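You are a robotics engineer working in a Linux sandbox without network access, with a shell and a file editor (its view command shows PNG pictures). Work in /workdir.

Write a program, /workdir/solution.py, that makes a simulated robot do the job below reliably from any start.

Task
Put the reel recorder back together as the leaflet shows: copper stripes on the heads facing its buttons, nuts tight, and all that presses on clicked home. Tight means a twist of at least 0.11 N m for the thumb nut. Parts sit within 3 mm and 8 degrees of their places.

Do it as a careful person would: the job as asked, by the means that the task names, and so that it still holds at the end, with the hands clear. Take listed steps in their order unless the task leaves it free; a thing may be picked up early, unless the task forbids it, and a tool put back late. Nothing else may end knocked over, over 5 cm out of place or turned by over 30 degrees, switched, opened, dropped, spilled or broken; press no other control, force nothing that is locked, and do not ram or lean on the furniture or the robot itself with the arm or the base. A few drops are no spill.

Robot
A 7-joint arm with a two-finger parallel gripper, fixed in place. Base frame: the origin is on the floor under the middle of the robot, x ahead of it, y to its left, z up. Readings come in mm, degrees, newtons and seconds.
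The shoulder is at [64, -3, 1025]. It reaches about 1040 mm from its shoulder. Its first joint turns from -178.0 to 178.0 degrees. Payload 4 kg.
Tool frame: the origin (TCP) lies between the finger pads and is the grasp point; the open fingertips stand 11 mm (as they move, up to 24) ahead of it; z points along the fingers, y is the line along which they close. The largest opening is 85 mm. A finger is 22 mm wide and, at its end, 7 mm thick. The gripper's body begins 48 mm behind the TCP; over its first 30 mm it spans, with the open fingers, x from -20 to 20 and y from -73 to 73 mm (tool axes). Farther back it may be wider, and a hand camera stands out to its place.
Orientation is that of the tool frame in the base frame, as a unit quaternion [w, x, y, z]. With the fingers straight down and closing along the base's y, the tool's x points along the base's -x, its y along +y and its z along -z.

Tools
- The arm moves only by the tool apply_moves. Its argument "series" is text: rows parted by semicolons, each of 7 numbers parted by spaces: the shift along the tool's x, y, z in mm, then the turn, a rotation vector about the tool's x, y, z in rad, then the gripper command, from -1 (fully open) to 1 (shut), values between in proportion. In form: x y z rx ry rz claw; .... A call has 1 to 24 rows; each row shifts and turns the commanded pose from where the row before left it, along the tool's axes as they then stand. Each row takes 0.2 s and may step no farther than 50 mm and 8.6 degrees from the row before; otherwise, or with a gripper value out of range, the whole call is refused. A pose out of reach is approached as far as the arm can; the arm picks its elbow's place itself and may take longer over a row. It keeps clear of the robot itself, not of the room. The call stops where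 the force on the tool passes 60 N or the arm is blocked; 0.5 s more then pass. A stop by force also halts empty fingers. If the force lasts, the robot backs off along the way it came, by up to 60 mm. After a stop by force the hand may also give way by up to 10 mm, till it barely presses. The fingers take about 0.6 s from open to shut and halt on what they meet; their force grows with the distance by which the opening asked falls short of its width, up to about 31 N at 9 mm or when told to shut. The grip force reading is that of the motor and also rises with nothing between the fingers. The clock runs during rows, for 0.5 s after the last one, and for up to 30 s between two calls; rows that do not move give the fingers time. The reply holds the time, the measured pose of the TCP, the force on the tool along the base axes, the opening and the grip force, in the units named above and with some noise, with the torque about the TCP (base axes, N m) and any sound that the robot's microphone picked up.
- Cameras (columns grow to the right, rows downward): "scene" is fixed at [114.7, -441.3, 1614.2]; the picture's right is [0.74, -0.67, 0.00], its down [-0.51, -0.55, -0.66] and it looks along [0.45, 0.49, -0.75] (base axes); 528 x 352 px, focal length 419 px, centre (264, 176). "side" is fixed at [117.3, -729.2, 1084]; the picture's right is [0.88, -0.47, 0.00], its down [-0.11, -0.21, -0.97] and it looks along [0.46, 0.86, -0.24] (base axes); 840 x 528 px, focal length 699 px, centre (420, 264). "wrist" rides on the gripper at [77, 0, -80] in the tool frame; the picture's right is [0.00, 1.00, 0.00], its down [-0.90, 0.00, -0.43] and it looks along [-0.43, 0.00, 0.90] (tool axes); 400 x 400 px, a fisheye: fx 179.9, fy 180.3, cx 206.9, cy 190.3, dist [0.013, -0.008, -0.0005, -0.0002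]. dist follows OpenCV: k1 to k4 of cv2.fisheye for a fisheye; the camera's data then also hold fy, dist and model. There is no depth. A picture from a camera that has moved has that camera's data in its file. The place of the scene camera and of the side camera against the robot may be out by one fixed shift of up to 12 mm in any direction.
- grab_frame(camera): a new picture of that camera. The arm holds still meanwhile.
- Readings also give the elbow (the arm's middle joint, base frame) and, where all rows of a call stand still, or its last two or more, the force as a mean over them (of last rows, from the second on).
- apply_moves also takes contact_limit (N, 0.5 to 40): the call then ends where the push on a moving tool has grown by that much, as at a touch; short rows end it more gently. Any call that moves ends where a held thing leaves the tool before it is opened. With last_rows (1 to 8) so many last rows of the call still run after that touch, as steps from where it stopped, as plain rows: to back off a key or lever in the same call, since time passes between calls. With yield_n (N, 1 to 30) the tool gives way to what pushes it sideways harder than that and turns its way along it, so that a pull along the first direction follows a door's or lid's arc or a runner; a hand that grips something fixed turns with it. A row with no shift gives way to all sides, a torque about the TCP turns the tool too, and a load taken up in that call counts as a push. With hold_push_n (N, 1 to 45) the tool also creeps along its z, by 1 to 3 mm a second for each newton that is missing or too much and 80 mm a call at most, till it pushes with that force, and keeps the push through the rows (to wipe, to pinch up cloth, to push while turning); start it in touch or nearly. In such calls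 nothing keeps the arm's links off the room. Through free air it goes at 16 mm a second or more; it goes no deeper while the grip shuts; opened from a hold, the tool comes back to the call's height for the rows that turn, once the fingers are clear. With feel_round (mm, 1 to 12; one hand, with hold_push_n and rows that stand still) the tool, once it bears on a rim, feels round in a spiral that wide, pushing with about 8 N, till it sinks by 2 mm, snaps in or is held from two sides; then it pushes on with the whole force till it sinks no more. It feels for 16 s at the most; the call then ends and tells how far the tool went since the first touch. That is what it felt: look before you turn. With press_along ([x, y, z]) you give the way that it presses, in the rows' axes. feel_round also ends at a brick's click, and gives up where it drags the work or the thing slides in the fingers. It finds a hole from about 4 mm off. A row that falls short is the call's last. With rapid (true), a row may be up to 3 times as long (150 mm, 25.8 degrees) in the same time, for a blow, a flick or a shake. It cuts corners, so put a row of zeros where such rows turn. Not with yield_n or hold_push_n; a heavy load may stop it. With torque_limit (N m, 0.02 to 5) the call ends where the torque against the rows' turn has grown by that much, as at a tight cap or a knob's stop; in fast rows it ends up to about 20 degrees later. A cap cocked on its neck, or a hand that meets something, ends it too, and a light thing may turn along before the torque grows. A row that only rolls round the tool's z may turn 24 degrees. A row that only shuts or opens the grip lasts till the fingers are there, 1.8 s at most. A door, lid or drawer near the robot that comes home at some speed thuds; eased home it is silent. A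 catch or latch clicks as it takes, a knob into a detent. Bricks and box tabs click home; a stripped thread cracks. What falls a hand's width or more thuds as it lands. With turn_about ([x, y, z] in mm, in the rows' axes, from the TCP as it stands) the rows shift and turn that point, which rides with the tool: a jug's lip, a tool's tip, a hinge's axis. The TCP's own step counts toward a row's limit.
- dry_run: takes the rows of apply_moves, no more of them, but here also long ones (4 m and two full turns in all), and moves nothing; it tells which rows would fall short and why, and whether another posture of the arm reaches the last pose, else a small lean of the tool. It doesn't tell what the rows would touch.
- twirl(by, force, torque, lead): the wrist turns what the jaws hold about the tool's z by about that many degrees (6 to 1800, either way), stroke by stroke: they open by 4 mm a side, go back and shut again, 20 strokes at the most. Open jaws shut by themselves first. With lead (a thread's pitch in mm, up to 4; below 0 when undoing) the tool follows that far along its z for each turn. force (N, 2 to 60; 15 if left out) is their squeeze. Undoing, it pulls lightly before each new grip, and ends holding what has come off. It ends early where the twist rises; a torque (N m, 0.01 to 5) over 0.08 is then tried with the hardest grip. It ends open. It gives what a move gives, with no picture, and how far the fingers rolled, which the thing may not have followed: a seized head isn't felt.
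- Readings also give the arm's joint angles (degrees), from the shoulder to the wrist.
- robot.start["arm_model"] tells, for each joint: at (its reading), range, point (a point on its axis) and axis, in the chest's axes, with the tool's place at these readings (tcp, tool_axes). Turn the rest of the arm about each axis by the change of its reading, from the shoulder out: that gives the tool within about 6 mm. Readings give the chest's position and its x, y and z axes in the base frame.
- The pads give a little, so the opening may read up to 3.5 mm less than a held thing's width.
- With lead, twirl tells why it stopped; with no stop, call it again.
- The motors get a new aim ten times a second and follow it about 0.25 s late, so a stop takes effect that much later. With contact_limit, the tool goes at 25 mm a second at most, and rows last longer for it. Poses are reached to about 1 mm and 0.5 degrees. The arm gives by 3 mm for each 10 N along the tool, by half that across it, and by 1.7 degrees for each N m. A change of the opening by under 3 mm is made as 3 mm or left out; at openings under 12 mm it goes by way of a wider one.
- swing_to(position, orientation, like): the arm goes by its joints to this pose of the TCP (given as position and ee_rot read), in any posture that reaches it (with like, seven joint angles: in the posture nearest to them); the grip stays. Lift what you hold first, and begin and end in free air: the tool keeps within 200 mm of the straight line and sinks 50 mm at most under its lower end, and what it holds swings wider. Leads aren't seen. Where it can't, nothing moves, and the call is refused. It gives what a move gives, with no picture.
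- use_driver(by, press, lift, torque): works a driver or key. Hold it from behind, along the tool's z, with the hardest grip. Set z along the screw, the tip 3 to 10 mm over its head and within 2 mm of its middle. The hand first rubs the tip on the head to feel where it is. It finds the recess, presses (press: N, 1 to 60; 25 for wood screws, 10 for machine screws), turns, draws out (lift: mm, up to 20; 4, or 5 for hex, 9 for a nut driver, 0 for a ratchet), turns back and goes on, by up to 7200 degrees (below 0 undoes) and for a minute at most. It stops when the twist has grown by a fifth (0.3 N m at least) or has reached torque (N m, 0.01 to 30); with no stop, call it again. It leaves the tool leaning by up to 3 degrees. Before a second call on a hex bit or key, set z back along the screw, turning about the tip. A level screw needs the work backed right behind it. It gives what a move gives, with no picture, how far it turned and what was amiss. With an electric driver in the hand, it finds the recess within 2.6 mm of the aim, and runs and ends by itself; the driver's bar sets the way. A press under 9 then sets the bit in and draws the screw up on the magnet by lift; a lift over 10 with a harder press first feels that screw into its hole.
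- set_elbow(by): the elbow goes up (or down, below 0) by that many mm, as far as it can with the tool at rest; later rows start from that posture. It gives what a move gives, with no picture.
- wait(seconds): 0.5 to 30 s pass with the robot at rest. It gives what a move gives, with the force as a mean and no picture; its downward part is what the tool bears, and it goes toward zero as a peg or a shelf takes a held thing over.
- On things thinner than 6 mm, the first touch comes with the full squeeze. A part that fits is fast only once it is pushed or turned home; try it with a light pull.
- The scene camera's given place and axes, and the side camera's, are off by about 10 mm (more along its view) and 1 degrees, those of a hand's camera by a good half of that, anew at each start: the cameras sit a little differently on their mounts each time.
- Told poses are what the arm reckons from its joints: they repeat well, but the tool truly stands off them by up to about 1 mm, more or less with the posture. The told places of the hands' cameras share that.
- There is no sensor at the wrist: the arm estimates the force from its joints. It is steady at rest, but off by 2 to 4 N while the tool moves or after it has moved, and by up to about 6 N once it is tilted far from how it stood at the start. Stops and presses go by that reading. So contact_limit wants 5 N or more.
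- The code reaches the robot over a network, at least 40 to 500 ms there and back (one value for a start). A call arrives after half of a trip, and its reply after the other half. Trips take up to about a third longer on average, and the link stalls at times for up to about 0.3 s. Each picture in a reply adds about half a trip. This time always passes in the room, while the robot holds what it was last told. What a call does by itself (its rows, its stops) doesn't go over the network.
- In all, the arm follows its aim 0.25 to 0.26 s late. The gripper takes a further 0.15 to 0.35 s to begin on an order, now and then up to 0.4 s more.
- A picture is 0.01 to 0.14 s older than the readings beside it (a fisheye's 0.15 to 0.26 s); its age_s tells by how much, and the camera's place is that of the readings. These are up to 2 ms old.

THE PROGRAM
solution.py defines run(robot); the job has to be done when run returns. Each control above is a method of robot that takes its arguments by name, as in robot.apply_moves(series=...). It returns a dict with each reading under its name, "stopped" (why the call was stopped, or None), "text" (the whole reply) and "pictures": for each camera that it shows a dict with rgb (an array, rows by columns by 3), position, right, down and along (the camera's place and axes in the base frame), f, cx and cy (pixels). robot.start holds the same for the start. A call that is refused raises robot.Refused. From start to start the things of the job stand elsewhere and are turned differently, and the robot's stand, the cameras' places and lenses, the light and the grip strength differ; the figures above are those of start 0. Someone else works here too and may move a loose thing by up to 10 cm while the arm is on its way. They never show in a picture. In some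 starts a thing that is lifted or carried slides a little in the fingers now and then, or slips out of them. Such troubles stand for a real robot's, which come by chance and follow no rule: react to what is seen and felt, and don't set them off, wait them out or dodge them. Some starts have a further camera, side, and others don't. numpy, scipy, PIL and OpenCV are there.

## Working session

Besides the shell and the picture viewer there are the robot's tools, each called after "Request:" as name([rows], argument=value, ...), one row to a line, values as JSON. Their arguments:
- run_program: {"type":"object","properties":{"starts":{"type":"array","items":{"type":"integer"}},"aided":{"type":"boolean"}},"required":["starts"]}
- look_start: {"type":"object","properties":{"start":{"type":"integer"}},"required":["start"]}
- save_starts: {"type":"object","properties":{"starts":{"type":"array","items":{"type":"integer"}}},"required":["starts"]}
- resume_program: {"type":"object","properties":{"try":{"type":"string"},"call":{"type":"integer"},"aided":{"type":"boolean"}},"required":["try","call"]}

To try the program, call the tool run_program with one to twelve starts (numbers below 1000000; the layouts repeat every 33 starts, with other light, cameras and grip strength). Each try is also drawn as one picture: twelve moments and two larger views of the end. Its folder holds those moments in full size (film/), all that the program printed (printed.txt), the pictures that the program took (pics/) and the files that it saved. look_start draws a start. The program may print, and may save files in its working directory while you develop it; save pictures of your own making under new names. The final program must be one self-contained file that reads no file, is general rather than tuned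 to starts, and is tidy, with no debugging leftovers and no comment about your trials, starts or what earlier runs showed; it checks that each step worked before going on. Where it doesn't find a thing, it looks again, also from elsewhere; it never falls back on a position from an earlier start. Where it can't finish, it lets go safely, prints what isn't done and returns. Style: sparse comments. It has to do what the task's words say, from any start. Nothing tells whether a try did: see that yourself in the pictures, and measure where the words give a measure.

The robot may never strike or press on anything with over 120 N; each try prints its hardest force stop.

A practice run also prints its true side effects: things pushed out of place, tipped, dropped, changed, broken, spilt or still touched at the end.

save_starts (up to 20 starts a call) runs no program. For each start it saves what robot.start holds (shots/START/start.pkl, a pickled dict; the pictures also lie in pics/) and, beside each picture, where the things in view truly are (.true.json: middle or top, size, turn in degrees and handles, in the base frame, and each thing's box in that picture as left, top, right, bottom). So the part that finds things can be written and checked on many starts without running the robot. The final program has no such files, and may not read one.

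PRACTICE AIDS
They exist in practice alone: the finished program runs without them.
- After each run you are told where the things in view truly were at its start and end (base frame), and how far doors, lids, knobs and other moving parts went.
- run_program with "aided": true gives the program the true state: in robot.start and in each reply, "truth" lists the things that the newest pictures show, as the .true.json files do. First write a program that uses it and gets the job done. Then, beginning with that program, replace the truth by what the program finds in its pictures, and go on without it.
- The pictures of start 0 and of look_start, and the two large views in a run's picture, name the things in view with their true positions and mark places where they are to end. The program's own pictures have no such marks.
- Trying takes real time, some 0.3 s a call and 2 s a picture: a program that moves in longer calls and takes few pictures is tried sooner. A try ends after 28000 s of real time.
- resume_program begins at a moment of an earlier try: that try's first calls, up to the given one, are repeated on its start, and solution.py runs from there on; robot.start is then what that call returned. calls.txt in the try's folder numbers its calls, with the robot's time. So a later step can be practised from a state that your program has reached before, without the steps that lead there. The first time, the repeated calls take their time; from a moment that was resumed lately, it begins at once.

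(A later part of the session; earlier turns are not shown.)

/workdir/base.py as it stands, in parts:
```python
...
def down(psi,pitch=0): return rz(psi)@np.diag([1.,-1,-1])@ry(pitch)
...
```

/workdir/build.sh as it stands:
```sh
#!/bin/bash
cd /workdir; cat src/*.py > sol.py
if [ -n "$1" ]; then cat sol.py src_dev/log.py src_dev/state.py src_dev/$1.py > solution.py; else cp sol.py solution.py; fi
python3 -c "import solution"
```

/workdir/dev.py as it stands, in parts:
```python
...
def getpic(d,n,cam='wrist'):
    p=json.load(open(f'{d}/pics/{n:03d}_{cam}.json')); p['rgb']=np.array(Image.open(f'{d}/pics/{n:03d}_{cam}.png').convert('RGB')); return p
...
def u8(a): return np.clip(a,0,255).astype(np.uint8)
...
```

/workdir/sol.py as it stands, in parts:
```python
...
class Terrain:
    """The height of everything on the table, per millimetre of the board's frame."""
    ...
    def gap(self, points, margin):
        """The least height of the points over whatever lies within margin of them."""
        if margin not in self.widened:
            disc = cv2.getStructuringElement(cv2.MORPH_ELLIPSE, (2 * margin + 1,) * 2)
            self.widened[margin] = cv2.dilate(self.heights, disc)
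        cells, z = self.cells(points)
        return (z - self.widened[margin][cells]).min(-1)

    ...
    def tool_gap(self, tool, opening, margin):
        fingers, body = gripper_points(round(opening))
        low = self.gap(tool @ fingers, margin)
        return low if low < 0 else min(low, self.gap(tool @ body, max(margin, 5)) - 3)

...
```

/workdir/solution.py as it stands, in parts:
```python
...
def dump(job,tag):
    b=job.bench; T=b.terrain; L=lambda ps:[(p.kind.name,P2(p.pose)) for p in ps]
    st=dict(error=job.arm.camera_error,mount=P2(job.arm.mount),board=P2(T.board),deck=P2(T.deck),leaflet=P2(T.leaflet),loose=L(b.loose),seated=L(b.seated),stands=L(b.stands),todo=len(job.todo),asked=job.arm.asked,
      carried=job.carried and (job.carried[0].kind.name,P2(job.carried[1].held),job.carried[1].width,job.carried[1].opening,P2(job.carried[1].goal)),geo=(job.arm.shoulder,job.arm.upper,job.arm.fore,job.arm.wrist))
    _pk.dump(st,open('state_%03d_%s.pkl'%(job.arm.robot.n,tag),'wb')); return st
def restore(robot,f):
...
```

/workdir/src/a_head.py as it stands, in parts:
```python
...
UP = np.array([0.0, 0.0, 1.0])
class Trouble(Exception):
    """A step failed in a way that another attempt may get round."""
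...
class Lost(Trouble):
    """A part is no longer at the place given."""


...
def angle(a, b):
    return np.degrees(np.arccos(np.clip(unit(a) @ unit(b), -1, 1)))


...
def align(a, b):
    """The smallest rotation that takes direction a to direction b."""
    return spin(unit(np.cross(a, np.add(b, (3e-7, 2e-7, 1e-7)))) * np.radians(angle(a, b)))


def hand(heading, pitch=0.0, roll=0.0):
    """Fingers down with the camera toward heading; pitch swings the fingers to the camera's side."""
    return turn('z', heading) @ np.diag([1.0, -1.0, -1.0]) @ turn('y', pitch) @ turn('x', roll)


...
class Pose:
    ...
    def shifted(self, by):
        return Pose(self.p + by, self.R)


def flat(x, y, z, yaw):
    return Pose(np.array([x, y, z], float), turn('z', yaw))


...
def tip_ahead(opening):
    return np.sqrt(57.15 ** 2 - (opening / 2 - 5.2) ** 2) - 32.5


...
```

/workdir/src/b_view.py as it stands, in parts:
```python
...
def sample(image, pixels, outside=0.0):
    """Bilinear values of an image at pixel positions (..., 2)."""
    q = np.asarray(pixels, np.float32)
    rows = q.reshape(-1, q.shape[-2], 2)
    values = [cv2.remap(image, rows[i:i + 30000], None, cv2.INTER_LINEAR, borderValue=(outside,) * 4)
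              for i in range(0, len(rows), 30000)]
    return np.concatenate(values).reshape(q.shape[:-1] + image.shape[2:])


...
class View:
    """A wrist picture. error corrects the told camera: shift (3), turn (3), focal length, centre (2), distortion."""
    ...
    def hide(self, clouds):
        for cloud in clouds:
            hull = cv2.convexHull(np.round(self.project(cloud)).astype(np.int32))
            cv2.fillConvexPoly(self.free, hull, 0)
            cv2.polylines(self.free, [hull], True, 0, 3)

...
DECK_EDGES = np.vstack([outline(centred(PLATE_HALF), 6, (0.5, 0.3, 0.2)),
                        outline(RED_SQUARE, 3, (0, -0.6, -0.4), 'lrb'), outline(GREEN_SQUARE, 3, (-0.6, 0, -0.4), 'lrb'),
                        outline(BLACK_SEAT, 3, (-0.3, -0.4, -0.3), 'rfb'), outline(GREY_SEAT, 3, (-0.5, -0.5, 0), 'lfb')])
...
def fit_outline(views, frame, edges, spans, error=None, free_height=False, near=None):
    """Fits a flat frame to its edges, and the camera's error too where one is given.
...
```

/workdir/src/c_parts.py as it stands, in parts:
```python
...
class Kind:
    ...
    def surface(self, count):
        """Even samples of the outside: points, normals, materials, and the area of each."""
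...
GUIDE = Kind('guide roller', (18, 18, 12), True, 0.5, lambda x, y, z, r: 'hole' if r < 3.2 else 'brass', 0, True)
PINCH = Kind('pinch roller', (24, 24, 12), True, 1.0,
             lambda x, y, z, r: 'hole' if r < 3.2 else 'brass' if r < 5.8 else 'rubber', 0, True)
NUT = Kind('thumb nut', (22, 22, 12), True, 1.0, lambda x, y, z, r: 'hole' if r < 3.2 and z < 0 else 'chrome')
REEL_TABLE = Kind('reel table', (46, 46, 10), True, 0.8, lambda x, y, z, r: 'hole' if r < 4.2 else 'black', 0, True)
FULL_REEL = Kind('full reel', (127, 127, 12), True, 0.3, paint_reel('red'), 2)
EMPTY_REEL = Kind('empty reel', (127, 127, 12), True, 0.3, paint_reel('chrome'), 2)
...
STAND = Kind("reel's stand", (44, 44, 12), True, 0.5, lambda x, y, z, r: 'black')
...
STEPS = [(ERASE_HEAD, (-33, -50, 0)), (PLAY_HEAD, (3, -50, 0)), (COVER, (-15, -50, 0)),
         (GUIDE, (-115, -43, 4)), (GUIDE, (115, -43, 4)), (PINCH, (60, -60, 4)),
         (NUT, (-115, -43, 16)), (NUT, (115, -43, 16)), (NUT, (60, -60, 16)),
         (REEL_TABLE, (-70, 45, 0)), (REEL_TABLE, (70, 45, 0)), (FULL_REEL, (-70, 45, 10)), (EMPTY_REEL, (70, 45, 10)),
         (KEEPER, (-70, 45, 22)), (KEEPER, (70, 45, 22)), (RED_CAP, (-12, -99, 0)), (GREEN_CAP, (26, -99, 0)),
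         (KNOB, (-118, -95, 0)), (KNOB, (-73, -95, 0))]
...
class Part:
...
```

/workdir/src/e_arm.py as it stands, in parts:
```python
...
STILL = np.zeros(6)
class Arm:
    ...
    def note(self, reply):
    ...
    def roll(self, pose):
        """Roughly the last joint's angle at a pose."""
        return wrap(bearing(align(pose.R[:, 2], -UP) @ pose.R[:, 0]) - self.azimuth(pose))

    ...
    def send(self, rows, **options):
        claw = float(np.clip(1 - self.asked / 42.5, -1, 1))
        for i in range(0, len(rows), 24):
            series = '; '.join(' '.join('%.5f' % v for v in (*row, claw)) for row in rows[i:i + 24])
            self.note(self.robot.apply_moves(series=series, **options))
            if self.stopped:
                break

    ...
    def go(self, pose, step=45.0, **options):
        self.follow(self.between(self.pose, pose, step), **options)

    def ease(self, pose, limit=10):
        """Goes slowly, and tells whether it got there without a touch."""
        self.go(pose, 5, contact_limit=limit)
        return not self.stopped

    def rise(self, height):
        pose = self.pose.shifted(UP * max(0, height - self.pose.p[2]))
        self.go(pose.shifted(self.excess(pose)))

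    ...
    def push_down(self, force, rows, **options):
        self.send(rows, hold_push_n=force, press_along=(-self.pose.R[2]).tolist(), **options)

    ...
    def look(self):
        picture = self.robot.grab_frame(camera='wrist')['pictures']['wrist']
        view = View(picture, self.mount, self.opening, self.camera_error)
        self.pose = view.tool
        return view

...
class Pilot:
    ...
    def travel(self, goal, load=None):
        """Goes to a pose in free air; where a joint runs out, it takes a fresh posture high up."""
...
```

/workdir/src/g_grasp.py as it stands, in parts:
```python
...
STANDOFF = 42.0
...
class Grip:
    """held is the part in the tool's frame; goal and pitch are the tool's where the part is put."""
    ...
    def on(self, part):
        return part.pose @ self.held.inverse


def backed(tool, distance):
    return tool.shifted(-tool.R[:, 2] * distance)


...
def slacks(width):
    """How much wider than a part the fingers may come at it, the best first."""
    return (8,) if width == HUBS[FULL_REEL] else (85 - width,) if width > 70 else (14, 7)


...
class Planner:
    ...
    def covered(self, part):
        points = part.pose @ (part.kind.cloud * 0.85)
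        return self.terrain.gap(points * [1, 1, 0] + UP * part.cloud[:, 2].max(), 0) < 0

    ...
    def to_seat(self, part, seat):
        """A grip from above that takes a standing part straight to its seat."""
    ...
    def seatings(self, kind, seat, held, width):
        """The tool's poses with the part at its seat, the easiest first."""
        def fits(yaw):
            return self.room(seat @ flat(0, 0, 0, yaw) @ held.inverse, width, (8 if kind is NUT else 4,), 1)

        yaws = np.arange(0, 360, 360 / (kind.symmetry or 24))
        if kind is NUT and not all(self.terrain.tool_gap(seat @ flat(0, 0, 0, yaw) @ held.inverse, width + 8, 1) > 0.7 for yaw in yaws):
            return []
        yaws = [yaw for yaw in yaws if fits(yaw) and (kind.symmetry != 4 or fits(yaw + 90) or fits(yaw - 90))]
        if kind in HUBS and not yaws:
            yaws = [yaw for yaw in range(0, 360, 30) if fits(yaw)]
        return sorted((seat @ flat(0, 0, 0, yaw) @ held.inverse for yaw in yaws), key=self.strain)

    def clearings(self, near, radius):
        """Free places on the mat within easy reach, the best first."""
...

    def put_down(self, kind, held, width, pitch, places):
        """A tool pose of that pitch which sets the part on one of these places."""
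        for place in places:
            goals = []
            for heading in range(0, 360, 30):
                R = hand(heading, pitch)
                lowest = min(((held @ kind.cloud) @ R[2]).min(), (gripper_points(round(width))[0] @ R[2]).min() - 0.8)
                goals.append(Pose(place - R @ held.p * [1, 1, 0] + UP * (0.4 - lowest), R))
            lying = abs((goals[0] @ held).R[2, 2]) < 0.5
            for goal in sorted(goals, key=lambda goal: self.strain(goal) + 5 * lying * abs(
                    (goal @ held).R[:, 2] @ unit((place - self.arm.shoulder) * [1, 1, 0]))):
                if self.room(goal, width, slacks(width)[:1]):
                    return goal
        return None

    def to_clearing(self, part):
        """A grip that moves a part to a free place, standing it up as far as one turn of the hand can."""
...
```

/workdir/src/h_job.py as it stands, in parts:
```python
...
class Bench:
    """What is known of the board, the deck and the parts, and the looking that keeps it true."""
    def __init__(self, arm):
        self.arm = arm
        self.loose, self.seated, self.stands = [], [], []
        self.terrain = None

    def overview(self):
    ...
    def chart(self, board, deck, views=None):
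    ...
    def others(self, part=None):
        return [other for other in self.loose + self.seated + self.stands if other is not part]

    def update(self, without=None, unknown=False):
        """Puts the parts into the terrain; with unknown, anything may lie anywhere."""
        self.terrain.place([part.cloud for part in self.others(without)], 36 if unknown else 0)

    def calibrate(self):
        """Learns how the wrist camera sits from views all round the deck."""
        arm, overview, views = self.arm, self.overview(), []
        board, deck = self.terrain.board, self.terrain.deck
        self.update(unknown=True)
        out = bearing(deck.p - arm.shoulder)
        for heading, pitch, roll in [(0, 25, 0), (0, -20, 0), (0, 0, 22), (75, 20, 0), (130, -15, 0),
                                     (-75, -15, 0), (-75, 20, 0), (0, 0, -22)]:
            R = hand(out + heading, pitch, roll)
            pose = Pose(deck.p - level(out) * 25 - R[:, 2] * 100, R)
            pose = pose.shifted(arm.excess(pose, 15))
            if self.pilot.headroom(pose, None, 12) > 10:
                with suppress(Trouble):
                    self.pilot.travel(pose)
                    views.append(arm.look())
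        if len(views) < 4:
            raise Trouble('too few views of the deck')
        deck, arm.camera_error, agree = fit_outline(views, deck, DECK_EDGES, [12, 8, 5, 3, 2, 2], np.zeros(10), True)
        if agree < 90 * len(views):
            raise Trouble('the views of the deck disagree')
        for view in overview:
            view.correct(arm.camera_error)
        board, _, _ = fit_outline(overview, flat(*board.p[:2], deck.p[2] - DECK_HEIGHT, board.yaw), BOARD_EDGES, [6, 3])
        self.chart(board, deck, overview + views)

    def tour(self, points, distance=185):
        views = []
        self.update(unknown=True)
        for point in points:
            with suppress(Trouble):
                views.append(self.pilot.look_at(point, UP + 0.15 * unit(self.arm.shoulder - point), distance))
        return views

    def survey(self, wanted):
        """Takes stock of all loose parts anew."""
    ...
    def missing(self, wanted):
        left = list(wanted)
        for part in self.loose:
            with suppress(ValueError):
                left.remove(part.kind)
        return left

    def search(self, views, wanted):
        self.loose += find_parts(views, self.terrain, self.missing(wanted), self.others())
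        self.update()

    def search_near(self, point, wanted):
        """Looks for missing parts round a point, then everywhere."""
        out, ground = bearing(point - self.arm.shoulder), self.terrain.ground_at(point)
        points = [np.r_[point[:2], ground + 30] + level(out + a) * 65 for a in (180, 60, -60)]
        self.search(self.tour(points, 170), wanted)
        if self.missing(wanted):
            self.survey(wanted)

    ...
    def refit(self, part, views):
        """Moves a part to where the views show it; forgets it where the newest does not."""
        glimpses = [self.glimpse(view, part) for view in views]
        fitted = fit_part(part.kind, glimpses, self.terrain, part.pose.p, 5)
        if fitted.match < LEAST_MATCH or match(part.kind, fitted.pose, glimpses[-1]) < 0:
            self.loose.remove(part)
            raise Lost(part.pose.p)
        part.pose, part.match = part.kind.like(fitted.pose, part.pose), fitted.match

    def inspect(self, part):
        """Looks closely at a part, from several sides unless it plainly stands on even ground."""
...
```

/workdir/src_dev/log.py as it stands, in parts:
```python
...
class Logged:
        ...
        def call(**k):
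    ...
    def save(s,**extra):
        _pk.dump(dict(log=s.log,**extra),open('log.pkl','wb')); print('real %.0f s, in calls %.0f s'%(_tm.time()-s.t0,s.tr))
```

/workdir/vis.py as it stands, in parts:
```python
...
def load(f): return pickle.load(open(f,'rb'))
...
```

```bash
cd /workdir
cat > src/i_job.py <<'E'

# ---------------------------------------------------------------- the job

# Parts that only slide onto a post, and how far the post reaches above their seat.
SLIDING = {GUIDE: 21, PINCH: 21, REEL_TABLE: 36, FULL_REEL: 26, EMPTY_REEL: 26}
NUT_TWIST, NUT_PITCH = 0.19, 1.0
ATTEMPTS = 10


class Job:
    def __init__(self, robot):
        self.arm = Arm(robot)
        self.bench = Bench(self.arm)
        self.todo = list(STEPS)
        self.carried = None

    @property
    def wanted(self):
        return [kind for kind, _ in self.todo]

    def seat(self):
        kind, (u, v, foot) = self.todo[0]
        return self.bench.terrain.deck @ flat(u, v, foot + kind.half[2], 0)

    def work(self):
        failures, lost_at = 0, None
        while self.todo:
            try:
                if self.carried:
                    self.set_aside()
                if not self.bench.surveyed or failures == ATTEMPTS // 2:
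                    self.bench.take_stock(self.wanted)
                elif lost_at is not None:
                    self.bench.search_near(lost_at, self.wanted)
                lost_at = None
                self.fetch()
                self.fit()
                failures = 0
            except Trouble as trouble:
                failures += 1
                if failures == ATTEMPTS:
                    raise
                print('%s: %s; trying again' % (self.wanted[0].name, trouble))
                if isinstance(trouble, Lost):
                    lost_at = trouble.place

    def withdraw(self):
        """Sets down whatever is held, and takes the hand well clear."""
        arm = self.arm
        if self.carried:
            with suppress(Trouble):
                self.set_aside()
        if self.carried:
            arm.ease(arm.pose.shifted(-UP * 400), 8)
            self.release(min(arm.opening + 8, 85))
        arm.rise(1080)

    # Taking and putting down.

    def fetch(self):
        """Takes the next part in a grip that suits its seat, moving it or its neighbours first where needed."""
        bench, kind, seat = self.bench, self.wanted[0], self.seat()
        if kind not in [part.kind for part in bench.loose]:
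            bench.survey(self.wanted)
        choice = [part for part in bench.loose if part.kind is kind]
        if not choice:
            raise Trouble('it is nowhere in sight')
        part = min(choice, key=lambda part: np.linalg.norm(part.pose.p - seat.p))
        for _ in range(6):
            views = bench.inspect(part)
            bench.update(part)
            grip = part.pose.tilt < 3 and not bench.planner.covered(part) and bench.planner.to_seat(part, seat)
            if grip:
                return self.pick(part, grip, views)
            self.shift(part, views, [])
        raise Trouble('it will not stand')

    def shift(self, part, views, spared):
        """Moves a part to a free place, or else the neighbour that is in its way."""
        bench = self.bench
        bench.update(part)
        grip = not bench.planner.covered(part) and bench.planner.to_clearing(part)
        bench.update()
        if grip:
            self.pick(part, grip, views)
            return self.put_down(grip.goal)
        gaps = {other: np.linalg.norm(other.cloud - part.pose.p, axis=1).min()
                for other in bench.loose if other not in spared + [part]}
        if len(spared) > 1 or min(gaps.values(), default=np.inf) > 70:
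            bench.planner.failed.clear()
            raise Trouble('there is no way to grip the %s' % part.kind.name)
        neighbour = min(gaps, key=gaps.get)
        self.shift(neighbour, bench.inspect(neighbour), spared + [part])

    def pick(self, part, grip, views):
        """Takes a part after a last look from just above it."""
        arm, bench, before = self.arm, self.bench, part.pose
        arm.asked = grip.opening
        bench.update()
        bench.pilot.travel(backed(grip.on(part), STANDOFF))
        bench.refit(part, views + [arm.look()])
        bench.update(part)
        if angle(before.R[:, 2], part.pose.R[:, 2]) > 12 or bench.terrain.tool_gap(grip.on(part), grip.opening, 1) < -1.5:
            raise Trouble('the %s lies otherwise than it seemed' % part.kind.name)
        arm.go(backed(grip.on(part), STANDOFF - 12))
        self.clasp(part, grip, 14, 15)
        bench.loose.remove(part)

    def clasp(self, part, grip, lift, pull):
        """Closes on a part and lifts it; lets go and backs away if anything feels wrong."""
        arm, tool = self.arm, grip.on(part)
        if arm.ease(tool) or np.linalg.norm(arm.pose.p - tool.p) < 1.5:
            arm.grip(0)
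            if -4.5 < arm.opening - grip.width < 2 and arm.ease(arm.pose.shifted(UP * lift), pull):
                self.carried = part, grip
                return
        self.bench.planner.failed.append(tool)
        self.release(grip.opening)
        raise Trouble('the grip on the %s failed' % part.kind.name)

    def check_hold(self):
        if self.arm.opening < 3:
            self.carried = None
            raise Lost('it slipped out of the fingers', self.arm.pose.p)

    def carry(self, goal):
        part, grip = self.carried
        self.bench.pilot.travel(goal, grip.held @ part.kind.surface(300)[0])
        self.check_hold()

    def release(self, opening):
        arm = self.arm
        arm.grip(opening)
        self.carried = None
        arm.ease(backed(arm.pose, 12))
        arm.go(backed(arm.pose, 25))

    def put_down(self, goal):
        arm, (part, grip) = self.arm, self.carried
        self.carry(goal.shifted(UP * 32))
        arm.ease(goal, 8)
        part.pose = arm.pose @ grip.held
        if part.pose.tilt < 45:
            part.pose = Pose(part.pose.p, align(part.pose.R[:, 2], UP) @ part.pose.R)
        self.bench.loose.append(part)
        self.release(grip.width + slacks(grip.width)[0])
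        self.bench.update()

    def set_aside(self):
        arm, planner, (part, grip) = self.arm, self.bench.planner, self.carried
        arm.grip(0)
        self.check_hold()
        self.bench.update()
        goal = planner.put_down(part.kind, grip.held, grip.width, grip.pitch, planner.clearings(arm.pose.p, part.kind.radius))
        if not goal:
            raise Trouble('there is no free place for the %s' % part.kind.name)
        self.put_down(goal)

    # Fitting.

    def fit(self):
        """Puts the carried part on its seat and makes sure that it is home."""
        arm, bench, (part, grip) = self.arm, self.bench, self.carried
        kind, arm.clicked = part.kind, False
        goal = self.insert()
        tight = kind is NUT and self.tighten(1)
        self.release(grip.width + (10 if kind is NUT else 5))
        part.pose = goal @ grip.held
        if not arm.clicked or kind is NUT:
            proud = self.press_home(part, goal.yaw)
            if proud < -2.5:
                raise Lost('it fell off its seat', part.pose.p)
            if proud > 2.2 or not (tight if kind is NUT else arm.clicked or kind in SLIDING):
                self.take_back(part, grip, proud)
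                raise Trouble('it did not go home')
        bench.seated.append(part)
        bench.planner.failed.clear()
        bench.update()
        self.todo.pop(0)

    def hover(self, goal):
        """Brings the carried part over its seat, and returns the goal as corrected by a look from there."""
        arm, bench, (part, grip) = self.arm, self.bench, self.carried
        self.carry(goal.shifted(UP * (14 - bench.terrain.gap(goal @ grip.held @ part.kind.cloud, 2))))
        local = bench.terrain.deck.inverse @ goal
        view = bench.deck_view([arm.pose @ grip.held @ (part.kind.cloud * 1.2)])
        return fit_outline([view], bench.terrain.deck, DECK_EDGES, [4, 2, 2], near=local.p[:2])[0] @ local

    def insert(self):
        """Lowers the carried part onto its seat, feeling for it where needed; returns the tool's pose there."""
        arm, (part, grip) = self.arm, self.carried
        kind, goals = part.kind, [grip.goal]
        if kind.symmetry == 4:
            # A cap's socket is oblong, and hidden.
            goals += [goal for goal in self.bench.planner.seatings(kind, self.seat(), grip.held, grip.width)
                      if abs(goal.R[:, 0] @ grip.goal.R[:, 0]) < 0.5][:1]
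        for reach, goal in product((3, 5), goals):
            goal = self.hover(goal)
            above = goal.shifted(UP * (arm.pose.p[2] - goal.p[2]))
            arm.go(above.shifted(-UP * 2))
            arm.ease(goal.shifted(-UP), 7)
            if self.enter(kind, goal, reach) or arm.opening < 3:
                return goal
            arm.ease(above, 40)
        raise Trouble('it does not go onto its seat')

    def enter(self, kind, goal, reach):
        """From the first touch on; tells whether the part is on far enough to be let go."""
        arm = self.arm
        if kind is NUT:
            if reach > 3 or arm.pose.p[2] - goal.p[2] > 7.5:
                arm.push_down(8, [STILL] * 3, feel_round=reach)
            arm.push_down(6, [[0, 0, 0, 0, 0, np.radians(15)]] * 12)
            start = arm.pose
            arm.go(start.shifted(UP * 12), 2, contact_limit=11)
            return arm.pose.p[2] - start.p[2] < 3
        if kind not in SLIDING:
            arm.push_down(30, [STILL] * 3, feel_round=reach)
            return arm.clicked or arm.pose.p[2] - goal.p[2] < 4
        if arm.pose.p[2] - goal.p[2] > SLIDING[kind] / 2:
            arm.push_down(9, [STILL] * 3, feel_round=reach)
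        return arm.pose.p[2] - goal.p[2] < SLIDING[kind] - 7

    def tighten(self, sense):
        """Runs a nut down (or off, with sense -1); tells whether the twist rose to that of a tight nut."""
        arm = self.arm
        for _ in range(5):
            arm.note(arm.robot.twirl(by=1800 * sense, lead=NUT_PITCH * sense, torque=NUT_TWIST if sense > 0 else 0.5))
            if arm.stopped:
                return 'torque asked' in arm.stopped
        return False

    def press_home(self, part, heading):
        """Bears on a part with the fingertips, and tells how far it then stands proud."""
        arm, kind = self.arm, part.kind
        opening = min(0.6 * kind.size[0], 16) if kind in SLIDING else 0
        top = Pose(part.pose.p + UP * (kind.half[2] + tip_ahead(opening)), hand(heading))
        self.bench.pilot.travel(top.shifted(UP * (SLIDING.get(kind, 14) + 8)))
        arm.grip(opening)
        arm.ease(top.shifted(-UP * 7), 6)
        proud = arm.pose.p[2] - top.p[2]
        if kind is not NUT and proud > (1.5 if kind in SLIDING else -2.5):
            arm.push_down(15 if kind in SLIDING or proud > 9 else 45, [STILL] * 12)
            if not arm.clicked and kind not in SLIDING and proud < 9:
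                arm.send([np.r_[0, 0, by, 0, 0, 0] for by in (1, 1, 1, 1, 0, 0, -4)])
            proud = max(arm.pose.p[2] - top.p[2], -2)
        arm.go(arm.pose.shifted(UP * 40), 10)
        return proud

    def take_back(self, part, grip, proud):
        arm = self.arm
        part.pose = part.pose.shifted(UP * max(proud, 0))
        grip.opening = grip.width + 5
        arm.asked = grip.opening
        arm.go(backed(grip.on(part), STANDOFF))
        if part.kind is NUT:
            arm.ease(grip.on(part))
            self.tighten(-1)
            part.pose = arm.pose @ grip.held
        self.clasp(part, grip, SLIDING.get(part.kind, 22) + 10, 40)


def run(robot):
    job = Job(robot)
    try:
        job.work()
        print('The recorder is together.')
    except (Trouble, robot.Refused) as trouble:
        print('Stopped at the %s: %s. Not fitted: %s.' % (job.wanted[0].name, trouble, ', '.join(k.name for k in job.wanted)))
    job.withdraw()
E
python3 - <<'E'
def sub(f,a,b,n=1):
    s=open(f).read(); assert a in s,(f,a); open(f,'w').write(s.replace(a,b,n))
sub('src/a_head.py','''    """A part is no longer at the place given."""
''','''    """A part is no longer where it was."""

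    def __init__(self, reason, place):
        super().__init__(reason)
        self.place = place
''')
f='src/h_job.py'
sub(f,"raise Lost(part.pose.p)","raise Lost('the %s is no longer where it lay' % part.kind.name, part.pose.p)")
sub(f,"        self.terrain = None\n","        self.terrain, self.surveyed = None, False\n")
sub(f,"""                    self.pilot.travel(pose)
                    views.append(arm.look())""","""                    self.pilot.travel(pose)
                    views.append(self.deck_view())""")
sub(f,'''    def calibrate(self):''','''    def deck_view(self, held=()):
        """A view for the deck's edges, with the parts that may hide them blanked."""
        view = self.arm.look()
        view.hide([part.cloud for part in self.others()] + list(held))
        return view

    def take_stock(self, wanted):
        self.surveyed = False
        self.calibrate()
        self.survey(wanted)
        self.surveyed = True

    def calibrate(self):''')
sub(f,'''        self.search(self.tour(points, 170), wanted)
''','''        self.search(self.tour(points, 170), wanted)
''')
sub('src/c_parts.py',"(NUT, (-115, -43, 16)), (NUT, (115, -43, 16)), (NUT, (60, -60, 16))","(NUT, (-115, -43, 16.5)), (NUT, (115, -43, 16.5)), (NUT, (60, -60, 16.5))")
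sub('src/g_grasp.py',"""        return sorted((seat @ flat(0, 0, 0, yaw) @ held.inverse for yaw in yaws), key=self.strain)""",
"""        goals = [seat @ flat(0, 0, 0, yaw) @ held.inverse for yaw in yaws]
        return sorted(goals, key=(lambda goal: abs(self.arm.roll(goal) - 90)) if kind is NUT else self.strain)""")
E
cat > src_dev/state.py <<'E'

BYNAME={k.name:k for k in [k for k,_ in STEPS]+[STAND]}
def P2(p): return (p.p,p.R)
def dump(job,tag):
    b=job.bench; T=b.terrain; L=lambda ps:[(p.kind.name,P2(p.pose)) for p in ps]
    st=dict(error=job.arm.camera_error,mount=P2(job.arm.mount),board=P2(T.board),deck=P2(T.deck),leaflet=P2(T.leaflet),loose=L(b.loose),seated=L(b.seated),stands=L(b.stands),todo=len(job.todo),asked=job.arm.asked,
      carried=job.carried and (job.carried[0].kind.name,P2(job.carried[1].held),job.carried[1].width,job.carried[1].opening,P2(job.carried[1].goal),job.carried[1].pitch),geo=(job.arm.shoulder,job.arm.upper,job.arm.fore,job.arm.wrist))
    _pk.dump(st,open('state_%03d_%s.pkl'%(job.arm.robot.n,tag),'wb')); return st
def restore(robot,f):
    st=_pk.load(open(f,'rb')); job=Job.__new__(Job); a=job.arm=Arm.__new__(Arm); a.robot=robot; a.clicked=False
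    a.shoulder,a.upper,a.fore,a.wrist=st['geo']; a.mount=Pose(*st['mount']); a.camera_error=st['error']; a.asked=st['asked']
    if 'position' in robot.start: a.note(robot.start)
    else: a.note(robot.wait(seconds=.5))
    b=job.bench=Bench(a); L=lambda ps:[Part(BYNAME[n],Pose(*p)) for n,p in ps]
    b.loose,b.seated,b.stands=L(st['loose']),L(st['seated']),L(st['stands']); b.terrain=Terrain(Pose(*st['board']),Pose(*st['deck']),Pose(*st['leaflet'])); b.chart(b.terrain.board,b.terrain.deck); b.surveyed=True
    job.todo=STEPS[len(STEPS)-st['todo']:]; c=st['carried']
    job.carried=c and (Part(BYNAME[c[0]],a.pose@Pose(*c[1])),Grip(Pose(*c[1]),c[2],c[3],Pose(*c[4]),c[5] if len(c)>5 else 0))
    return job

# tracing: goes to trace.txt, not to the printed output
_T=open('trace.txt','w')
def tr(job,*a): print(job.arm.robot.n,*a,file=_T,flush=True)
def _wrap(cls,name,after,before=None):
    f=getattr(cls,name)
    def g(self,*a,**k):
        if before: before(self,*a)
        try: r=f(self,*a,**k)
        except Trouble as e:
            tr(self,'!!',name,type(e).__name__,e); raise
        if after: after(self,r,*a)
        return r
    setattr(cls,name,g)
def _d(p): return '%s p%s tilt %.0f yaw %.0f m %.2f'%(p.kind.name,p.pose.p.round(1),p.pose.tilt,p.pose.yaw,p.match)
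def _bf(j): dump(j,'fetch_'+j.wanted[0].name.replace(' ','_')); tr(j,'== fetch',j.wanted[0].name,'real %.0f'%(_tm.time()-j.arm.robot.t0))
_wrap(Job,'fetch',None,_bf)
_wrap(Job,'fit',None,lambda j:dump(j,'fit'))
_wrap(Job,'pick',lambda j,r,p,g,v:tr(j,'picked',_d(p),'w',j.arm.opening,'held',g.held.p.round(1),'pitch',g.pitch))
_wrap(Job,'put_down',lambda j,r,g:tr(j,'put down at',g.p.round(0)))
_wrap(Job,'hover',lambda j,r,g:tr(j,'hover shift',(r.p-g.p)[:2].round(1),'w',j.arm.opening))
_wrap(Job,'enter',lambda j,r,k,g,reach:tr(j,'  entered',r,'h %.1f'%(j.arm.pose.p[2]-g.p[2]),(j.arm.pose.p-g.p)[:2].round(1),'click',j.arm.clicked,'F',j.arm.force.round(0)),
   lambda j,k,g,reach:tr(j,'  touch h %.1f'%(j.arm.pose.p[2]-g.p[2]),'click',j.arm.clicked))
_wrap(Job,'tighten',lambda j,r,s:tr(j,'  tighten',r,j.arm.stopped))
_wrap(Job,'press_home',lambda j,r,p,h:tr(j,'  proud %.1f'%r,'click',j.arm.clicked))
_wrap(Job,'take_back',lambda j,r,*a:tr(j,'  taken back'))
_wrap(Job,'set_aside',None)
_wrap(Bench,'refit',lambda b,r,p,v:tr(b,'  refit',len(v),_d(p)))
_wrap(Bench,'search',lambda b,r,v,w:tr(b,'search',len(v),'views; missing',[k.name for k in b.missing(w)],'min match %.2f'%min([p.match for p in b.loose]+[9])))
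_wrap(Bench,'calibrate',lambda b,r:tr(b,'calibrated',b.arm.camera_error.round(1),b.terrain.deck.p.round(1),round(b.terrain.deck.yaw,2)))
_final=run
E
cat > src_dev/x3.py <<'E'

def run(robot):
    robot=Logged(robot); robot.n=209; job=restore(robot,'/workdir/runs/013_start14/state_209_thumb_nut.pkl')
    try:
        part,grip=job.carried; grip.goal=job.bench.planner.seatings(NUT,job.seat(),grip.held,grip.width)[0]
        job.fit(); job.work(); job.withdraw()
    finally:
        robot.save()
E
cat > src_dev/full.py <<'E'

def run(robot):
    robot=Logged(robot)
    try: _final(robot)
    finally: robot.save()
E
./build.sh x3 && echo ok; python3 - <<'E'
import json,glob,numpy as np
for s in range(33):
    fs=glob.glob('/workdir/shots/%d/pics/*scene.true.json'%s)
    if not fs: print(s,'none'); continue
    T=json.load(open(fs[0])); T=T if isinstance(T,list) else T.get('things',T)
    reels=[t for t in T if 'tape reel' in t['name']]
    o=[]
    for t in T:
        if t in reels or 'deck' in t['name']: continue
        d=min([np.hypot(*(np.array(t['centre'])-r['centre'])[:2]) for r in reels]+[999])-t['size'][0]/2-63.5
        if d<6: o.append((t['name'],round(d)))
    if o: print(s,o)
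E
```

```text
ok
3 [('reel table', 2)]
5 [('reel table', -38)]
7 [('reel table', -37)]
9 [('reel table', -16)]
11 [('reel table', -17)]
17 [('reel table', -21)]
20 [('reel table', -8)]
23 [('reel table', -37)]
26 [('reel table', -38)]
32 [('reel table', -7)]
```

Request:
resume_program(try="013_start14", call=209, aided=true)

```text
start 14: the program crashed; ended at 1012 s after 196 calls; force stops 0; side effects: none; picture: runs/015_start14/film.png
truly, at the start (base frame, mm): reel recorder deck middle [573.0, 177.0, 804.0], turned -90.0 degrees; reel table middle [718.0, 605.0, 754.0], turned -22.0 degrees; full tape reel middle [640.0, 432.0, 767.0], turned -90.0 degrees; guide roller middle [350.0, 390.0, 746.0], turned 54.0 degrees; reel table middle [690.0, -186.0, 754.0], turned -77.0 degrees; empty tape reel middle [636.0, -78.0, 767.0], turned -90.0 degrees; guide roller middle [421.0, -112.0, 755.0], turned 118.0 degrees; pinch roller middle [437.0, -267.0, 755.0], turned 159.0 degrees; reel keeper middle [380.0, 578.0, 759.0], turned 133.0 degrees; control knob middle [375.0, 531.0, 757.0], turned -174.0 degrees; reel keeper middle [436.0, -169.0, 759.0], turned 24.0 degrees; control knob middle [410.0, 624.0, 757.0], turned 155.0 degrees; thumb nut middle [350.0, 324.0, 746.0], turned 37.0 degrees; thumb nut middle [377.0, -7.0, 755.0], turned 109.0 degrees; thumb nut middle [401.0, 100.0, 755.0], turned 63.0 degrees; erase head middle [549.0, 470.0, 759.0], turned 52.0 degrees
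truly, at the end (base frame, mm): reel recorder deck middle [573.0, 178.0, 804.0], turned -90.0 degrees; reel table middle [719.0, 605.0, 754.0], turned -22.0 degrees; full tape reel middle [640.0, 432.0, 767.0], turned -90.0 degrees; guide roller middle [532.0, 293.0, 834.0], turned 97.0 degrees; reel table middle [690.0, -186.0, 754.0], turned -77.0 degrees; empty tape reel middle [636.0, -78.0, 767.0], turned -90.0 degrees; guide roller middle [529.0, 63.0, 834.0], turned 148.0 degrees; pinch roller middle [513.0, 118.0, 834.0], turned -154.0 degrees; reel keeper middle [380.0, 578.0, 759.0], turned 133.0 degrees; control knob middle [375.0, 531.0, 757.0], turned -174.0 degrees; reel keeper middle [436.0, -168.0, 759.0], turned 24.0 degrees; control knob middle [410.0, 624.0, 757.0], turned 155.0 degrees; thumb nut middle [531.0, 293.0, 847.0], turned -178.0 degrees; thumb nut middle [377.0, -7.0, 755.0], turned 109.0 degrees; thumb nut middle [440.0, 91.0, 755.0], turned 76.0 degrees; head cover middle [523.0, 193.0, 838.0], turned 89.0 degrees
thumb nut: stopped in row 9: the held thing left the tool; the commanded pose is now the measured one; trying again
thumb nut: it slipped out of the fingers; trying again
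thumb nut: the thumb nut is no longer where it lay; trying again
thumb nut: the thumb nut is no longer where it lay; trying again
thumb nut: the thumb nut is no longer where it lay; trying again
thumb nut: the thumb nut is no longer where it lay; trying again
thumb nut: the thumb nut is no longer where it lay; trying again
thumb nut: the thumb nut is no longer where it lay; trying again
thumb nut: the thumb nut lies otherwise than it seemed; trying again
real 656 s, in calls 622 s
Traceback (most recent call last):
  File "solution.py", line 1733, in run
    job.fit(); job.work(); job.withdraw()
               ~~~~~~~~^^
  File "solution.py", line 1425, in work
    self.fetch()
    ~~~~~~~~~~^^
  File "solution.py", line 1705, in g
    try: r=f(self,*a,**k)
           ~^^^^^^^^^^^^^
  File "solution.py", line 1464, in fetch
    self.shift(part, views, [])
    ~~~~~~~~~~^^^^^^^^^^^^^^^^^
  File "solution.py", line 1474, in shift
    self.pick(part, grip, views)
    ~~~~~~~~~^^^^^^^^^^^^^^^^^^^
  File "solution.py", line 1705, in g
    try: r=f(self,*a,**k)
           ~^^^^^^^^^^^^^
  File "solution.py", line 1493, in pick
    raise Trouble('the %s lies otherwise than it seemed' % part.kind.name)
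<run_path>.Trouble: the thumb nut lies otherwise than it seemed
```

```bash
cd /workdir && cat runs/015_start14/trace.txt | cut -c1-200; python3 - <<'E'
import pickle
L=pickle.load(open('runs/015_start14/log.pkl','rb'))['log']
last=None
for i,(n,k,r) in enumerate(L):
    t=[(x['centre'],x['tilt']) for x in r.get('truth',[]) if 'nut' in x['name']]
    if t and t!=last and 12<i: print(i+209,t); last=t
E
grep -n -i "left the tool" runs/015_start14/calls_full.txt | cut -c1-300
```

```text
212 hover shift [0.3 0.1] w 21.8
214   touch h 6.2 click False
216   entered True h 5.7 [ 0.2 -0.4] click False F [-1. -1. -2.]
219   tighten True the twist at the wrist rose to the torque asked for
227   proud -0.8 click False
227 == fetch thumb nut real 422
229   refit 1 thumb nut p[400.2 100.2 755.2] tilt 0 yaw 124 m 1.82
231   refit 2 thumb nut p[400.1  99.9 755.2] tilt 0 yaw 124 m 1.91
235 picked thumb nut p[400.1  99.9 755.2] tilt 0 yaw 124 m 1.91 w 22.1 held [ 0.   0.  19.7] pitch 0
236 !! hover Trouble stopped in row 9: the held thing left the tool; the commanded pose is now the measured one
236 !! fit Trouble stopped in row 9: the held thing left the tool; the commanded pose is now the measured one
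237 !! set_aside Lost it slipped out of the fingers
243 search 3 views; missing [] min match 0.00
243 == fetch thumb nut real 445
246   refit 1 thumb nut p[439.4  91.1 755.2] tilt 0 yaw 153 m 1.57
249   refit 2 thumb nut p[439.4  91.  755.2] tilt 0 yaw 153 m 1.74
252   refit 3 thumb nut p[439.2  91.1 755.2] tilt 0 yaw 153 m 1.87
255 !! refit Lost the thumb nut is no longer where it lay
255 !! pick Lost the thumb nut is no longer where it lay
255 !! fetch Lost the thumb nut is no longer where it lay
263 search 3 views; missing [] min match 0.00
263 == fetch thumb nut real 475
267   refit 1 thumb nut p[439.6  91.3 755.2] tilt 0 yaw 180 m 1.56
270   refit 2 thumb nut p[439.4  91.2 755.2] tilt 0 yaw 180 m 1.79
272   refit 3 thumb nut p[439.4  91.2 755.2] tilt 0 yaw 180 m 1.93
274 !! refit Lost the thumb nut is no longer where it lay
274 !! pick Lost the thumb nut is no longer where it lay
274 !! fetch Lost the thumb nut is no longer where it lay
283 search 3 views; missing [] min match 0.00
283 == fetch thumb nut real 500
290   refit 1 thumb nut p[439.5  91.  755.2] tilt 0 yaw 147 m 1.63
293   refit 2 thumb nut p[439.7  91.  755.2] tilt 0 yaw 147 m 1.77
296   refit 3 thumb nut p[439.3  90.9 755.2] tilt 0 yaw 147 m 1.89
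299 !! refit Lost the thumb nut is no longer where it lay
299 !! pick Lost the thumb nut is no longer where it lay
299 !! fetch Lost the thumb nut is no longer where it lay
326 calibrated [ 1.2 -1.   5.5 -0.4 -0.  -0.9 -0.4 -1.3 -0.6  0.1] [572.9 177.2 824.1] -90.4
351 search 10 views; missing [] min match 1.63
351 == fetch thumb nut real 580
354   refit 1 thumb nut p[439.4  91.8 755.1] tilt 0 yaw 131 m 1.58
356 !! refit Lost the thumb nut is no longer where it lay
356 !! pick Lost the thumb nut is no longer where it lay
356 !! fetch Lost the thumb nut is no longer where it lay
364 search 3 views; missing [] min match 1.57
364 == fetch thumb nut real 599
368   refit 1 thumb nut p[439.1  91.8 755.1] tilt 0 yaw 126 m 1.67
371 !! refit Lost the thumb nut is no longer where it lay
371 !! pick Lost the thumb nut is no longer where it lay
371 !! fetch Lost the thumb nut is no longer where it lay
379 search 3 views; missing [] min match 1.63
379 == fetch thumb nut real 621
383   refit 1 thumb nut p[439.2  91.6 755.1] tilt 0 yaw 103 m 1.62
385 !! refit Lost the thumb nut is no longer where it lay
385 !! pick Lost the thumb nut is no longer where it lay
385 !! fetch Lost the thumb nut is no longer where it lay
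395 search 3 views; missing [] min match 1.51
395 == fetch thumb nut real 643
399   refit 1 thumb nut p[439.2  91.7 755.1] tilt 0 yaw -155 m 1.59
401   refit 2 thumb nut p[438.3  92.9 760.1] tilt 90 yaw 136 m 1.11
401 !! pick Trouble the thumb nut lies otherwise than it seemed
401 !! fetch Trouble the thumb nut lies otherwise than it seemed
401 == fetch thumb nut real 652
403   refit 1 thumb nut p[439.6  92.  755.1] tilt 0 yaw -155 m 1.58
405   refit 2 thumb nut p[438.8  93.5 760.1] tilt 90 yaw -85 m 0.99
405 !! pick Trouble the thumb nut lies otherwise than it seemed
405 !! fetch Trouble the thumb nut lies otherwise than it seemed
222 [([531.0, 293.0, 847.0], 0), ([377.0, -7.0, 755.0], 0), ([401.0, 100.0, 755.0], 0)]
235 [([531.0, 293.0, 847.0], 0), ([377.0, -7.0, 755.0], 0), ([401.0, 100.0, 769.0], 0)]
236 [([531.0, 293.0, 847.0], 0), ([377.0, -7.0, 755.0], 0), ([440.0, 91.0, 755.0], 0)]
27:236 apply_moves {'series': 16} t 643.2 p [455.4, 84.2, 875.2] F [0.3, -0.1, -1.1] w 0.0 j [21, 25, 13, 109, -8, 45, 51]  stopped in row 9: the held thing left the tool; the commanded pose is now the measured one 
```

```bash
cd /workdir && ls runs/015_start14/pics | head -80 | tr '\n' ' '; sed -n 36,48p runs/015_start14/calls_full.txt | cut -c1-200; cat dev.py | head -70
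```

```text
248_wrist.json 248_wrist.png 251_wrist.json 251_wrist.png 271_wrist.json 271_wrist.png 273_wrist.json 273_wrist.png 282_wrist.json 282_wrist.png 284_wrist.json 284_wrist.png 286_wrist.json 286_wrist.png 289_wrist.json 289_wrist.png 292_wrist.json 292_wrist.png 295_wrist.json 295_wrist.png 298_wrist.json 298_wrist.png 301_wrist.json 301_wrist.png 304_wrist.json 304_wrist.png 307_wrist.json 307_wrist.png 311_wrist.json 311_wrist.png 314_wrist.json 314_wrist.png 316_wrist.json 316_wrist.png 319_wrist.json 319_wrist.png 322_wrist.json 322_wrist.png 324_wrist.json 324_wrist.png 328_wrist.json 328_wrist.png 336_wrist.json 336_wrist.png 339_wrist.json 339_wrist.png 342_wrist.json 342_wrist.png 345_wrist.json 345_wrist.png 349_wrist.json 349_wrist.png 351_wrist.json 351_wrist.png 354_wrist.json 354_wrist.png 356_wrist.json 356_wrist.png 358_wrist.json 358_wrist.png 360_wrist.json 360_wrist.png 363_wrist.json 363_wrist.png 365_wrist.json 365_wrist.png 368_wrist.json 368_wrist.png 371_wrist.json 371_wrist.png 373_wrist.json 373_wrist.png 375_wrist.json 375_wrist.png 379_wrist.json 379_wrist.png 381_wrist.json 381_wrist.png 384_wrist.json 384_wrist.png 245 set_elbow {'by': 300} t 660.5 p [415.1, 96.7, 801.6] F [-0.1, -1.4, -1.9] w 0.0 j [43, 34, 11, 123, 37, 29, -28]   {'out of reach, approached as far as the arm can': 'row 1'}
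246 grab_frame {'camera': 'wrist'}
247 apply_moves {'series': 9} t 663.7 p [412.1, 66.4, 793.3] F [-0.2, 2.2, -1.1] w 0.0 j [-37, 39, -39, 134, 28, 3, -1]   
248 set_elbow {'by': 300} t 668.6 p [412.1, 66.7, 793.3] F [0.3, 0.4, -0.1] w 0.0 j [-18, 32, -13, 135, -77, 15, 103]   {'out of reach, approached as far as the arm can': 'row 1'}
249 grab_frame {'camera': 'wrist'}
250 apply_moves {'series': 5} t 671.4 p [374.8, 65.3, 815.5] F [-1.1, -0.6, -0.5] w 0.0 j [40, 28, 37, 129, -33, 31, 43]   
251 set_elbow {'by': 300} t 672.7 p [374.5, 65.8, 814.8] F [-0.9, 0.3, -1.3] w 0.0 j [34, 26, 29, 129, -26, 29, 35]   {'out of reach, approached as far as the arm can': 'row 1'}
252 grab_frame {'camera': 'wrist'}
253 apply_moves {'series': 5} t 675.4 p [425.9, 90.1, 818.1] F [-0.4, -1.7, -0.8] w 36.0 j [38, 27, 30, 128, -35, 20, 23]   
254 set_elbow {'by': 300} t 677.0 p [426.1, 90.1, 818.3] F [-0.4, 0.1, -0.4] w 36.0 j [29, 26, 18, 128, -20, 18, 8]   {'out of reach, approached as far as the arm can': 'row 1'}
255 grab_frame {'camera': 'wrist'}
256 apply_moves {'series': 22} t 682.9 p [378.9, 37.5, 843.6] F [0.4, 0.5, -0.5] w 36.0 j [-29, 27, -18, 126, -26, 36, 135]   
257 grab_frame {'camera': 'wrist'}
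from sol import *
import pickle,json,glob,os,sys,time
from PIL import Image
from vis import grid
np.set_printoptions(precision=2,suppress=True,linewidth=170)
def getpic(d,n,cam='wrist'):
    p=json.load(open(f'{d}/pics/{n:03d}_{cam}.json')); p['rgb']=np.array(Image.open(f'{d}/pics/{n:03d}_{cam}.png').convert('RGB')); return p
class Run:
    def __init__(s,d):
        s.d=d; s.data=pickle.load(open(d+'/log.pkl','rb')); s.log=s.data['log']; st=dict(s.log[0][2],pictures={'wrist':getpic(d,0)})
        class R: start=st
        s.arm=Arm(R); s.shots=[]; w=85
        for n,(name,k,r) in enumerate(s.log):
            w=r.get('gripper_width',w)
            if name=='grab_frame' and k['camera']=='wrist': s.shots.append((n,w))
        s.files=sorted(int(os.path.basename(f).split('_')[0]) for f in glob.glob(d+'/pics/*_wrist.png'))[1:]
        s.files=s.files[-len(s.shots):]
        s.error=s.data.get('error',np.zeros(10))
    def view(s,i,error=None):
        n,w=s.shots[i]; v=View(getpic(s.d,s.files[i]),s.arm.mount,w,s.error if error is None else error); v.n=n; return v
    def at(s,n,error=None):
        return s.view([a for a,b in s.shots].index(n),error)
    def truth(s,upto=None):
        T={}
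        for name,k,r in s.log[:upto]:
            for t in r.get('truth') or []:
                key=[q for q in T if q[0]==t['name'] and np.linalg.norm(np.array(q[1])-t['centre'])<5]
                T[key[0] if key else (t['name'],tuple(t['centre']))]=t
        return list(T.values())
def u8(a): return np.clip(a,0,255).astype(np.uint8)
def patch(v,c,half=40,px=160):
    """virtual pinhole picture round point c (up = world up as far as possible)"""
    d=unit(c-v.camera.p); right=unit(np.cross(d,UP)); down=np.cross(d,right)
    a=np.linspace(-half,half,px); x,y=np.meshgrid(a,a)
    pts=c+x[...,None]*right+y[...,None]*down
    return cv2.remap(v.rgb,v.project(pts).astype(np.float32),None,cv2.INTER_CUBIC)
RUNS=['runs/011_start2']+['runs/012_start%d'%i for i in (0,6,9,16,25,28)]
def frames(r): return Pose(*r.data['board']),Pose(*r.data['deck'])
KINDS={'reel table':REEL_TABLE,'full tape reel':FULL_REEL,'empty tape reel':EMPTY_REEL,'guide roller':GUIDE,'pinch roller':PINCH,'reel keeper':KEEPER,'control knob':KNOB,'thumb nut':NUT,'erase head':ERASE_HEAD,'play head':PLAY_HEAD}
def terr(r):
    board,deck=frames(r); return Terrain(board,deck,board@flat(0,200,-9,0))
def draw(v,part,half=None,px=130,text=None):
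    c=part.pose.p; half=half or part.kind.radius*1.1+12
    im=u8(patch(v,c,half,px)).copy()
    d=unit(c-v.camera.p); right=unit(np.cross(d,UP)); down=np.cross(d,right); D=np.linalg.norm(c-v.camera.p)
    def pr(P):
        q=P-v.camera.p; return (np.c_[q@right,q@down]*D/(q@d)[:,None]/half+1)*(px-1)/2
    pts,nrm,_,_=part.kind.surface(3000); P=part.pose@pts
    for sel,col in ((slice(None),(255,0,255)),(nrm[:,2]>.99,(0,255,255))):
        cv2.polylines(im,[cv2.convexHull(np.round(pr(P[sel])*16).astype(np.int32))],True,col,1,cv2.LINE_AA,4)
    if not part.kind.round: cv2.circle(im,tuple(np.round(pr((part.pose@[0,-part.kind.half[1],part.kind.half[2]])[None])[0]).astype(int)),2,(255,255,0),-1)
    cv2.putText(im,text or '%s %.1f %d'%(part.kind.name[:7],part.match,part.pose.tilt),(2,10),0,.35,(255,255,0)); return im
ALL=RUNS+['runs/009_start%d'%i for i in (5,14,24)]
def load_run(d):
    r=Run(d)
    if 'board' in r.data: board,deck=frames(r)
    else: r.error,deck,board=pickle.load(open(d+'/cal.pkl','rb'))
    return r,board,deck
```

```bash
cd /workdir && cat > dev2.py <<'E'
from dev import *
import dev
BYNAME={k.name:k for k in [k for k,_ in STEPS]+[STAND]}
class Try:
    """a run folder; n = call number as in trace.txt"""
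    def __init__(s,d,n0=0):
        s.d=d=d if d.startswith('runs') else 'runs/'+d; s.log=pickle.load(open(d+'/log.pkl','rb'))['log']; s.n0=n0
        w=85; s.shots={}
        for n,(name,k,r) in enumerate(s.log):
            w=r.get('gripper_width',w)
            if name=='grab_frame': s.shots[n+n0]=w
        fs=sorted(int(os.path.basename(f).split('_')[0]) for f in glob.glob(d+'/pics/*_wrist.png'))
        s.file=dict(zip(sorted(s.shots)[::-1],fs[::-1]))
        s.states={int(os.path.basename(f).split('_')[1]):f for f in glob.glob(d+'/state_*.pkl')}
    def state(s,n): return pickle.load(open(s.states[max([k for k in s.states if k<=n] or [min(s.states)])],'rb'))
    def job(s,n):
        st=s.state(n); job=Job.__new__(Job); a=job.arm=Arm.__new__(Arm); a.clicked=False
        a.shoulder,a.upper,a.fore,a.wrist=st['geo']; a.mount=Pose(*st['mount']); a.camera_error=st['error']; a.asked=st['asked']
        a.note([r for _,_,r in s.log[:n-s.n0+1] if 'position' in r][-1])
        b=job.bench=Bench(a); L=lambda ps:[Part(BYNAME[n],Pose(*p)) for n,p in ps]
        b.loose,b.seated,b.stands=L(st['loose']),L(st['seated']),L(st['stands']); b.terrain=Terrain(Pose(*st['board']),Pose(*st['deck']),Pose(*st['leaflet'])); b.chart(b.terrain.board,b.terrain.deck)
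        job.todo=STEPS[len(STEPS)-st['todo']:]; c=st['carried']
        job.carried=c and (Part(BYNAME[c[0]],a.pose@Pose(*c[1])),Grip(Pose(*c[1]),c[2],c[3],Pose(*c[4]),c[5]))
        return job
    def view(s,n):
        st=s.state(n); return View(getpic(s.d,s.file[n]),Pose(*st['mount']),s.shots[n],st['error'])
    def truth(s,n,name=''):
        for _,_,r in s.log[n-s.n0::-1]:
            if r.get('truth'): return [t for t in r['truth'] if name in t['name']]
    def sheet(s,ns,out='v/s.png',cols=4,size=400):
        ims=[]
        for n in ns:
            im=cv2.resize(u8(s.view(n).rgb),(size,size)); cv2.putText(im,str(n),(2,14),0,.5,(255,255,0)); ims.append(im)
        save(ims,out,cols)
def save(ims,out='v/s.png',cols=4):
    ims=ims+[np.zeros_like(ims[0])]*(-len(ims)%cols)
    Image.fromarray(np.vstack([np.hstack(ims[i:i+cols]) for i in range(0,len(ims),cols)])).save(out)
E
ls runs/015_start14/pics/*.png | wc -l; python3 - <<'E'
from dev2 import *
t=Try('015_start14',209); print(len(t.shots),len(t.file),t.file[255])
t.sheet([252,255,356,399,401,405],cols=3)
E
```

```text
65
64 64 298
```

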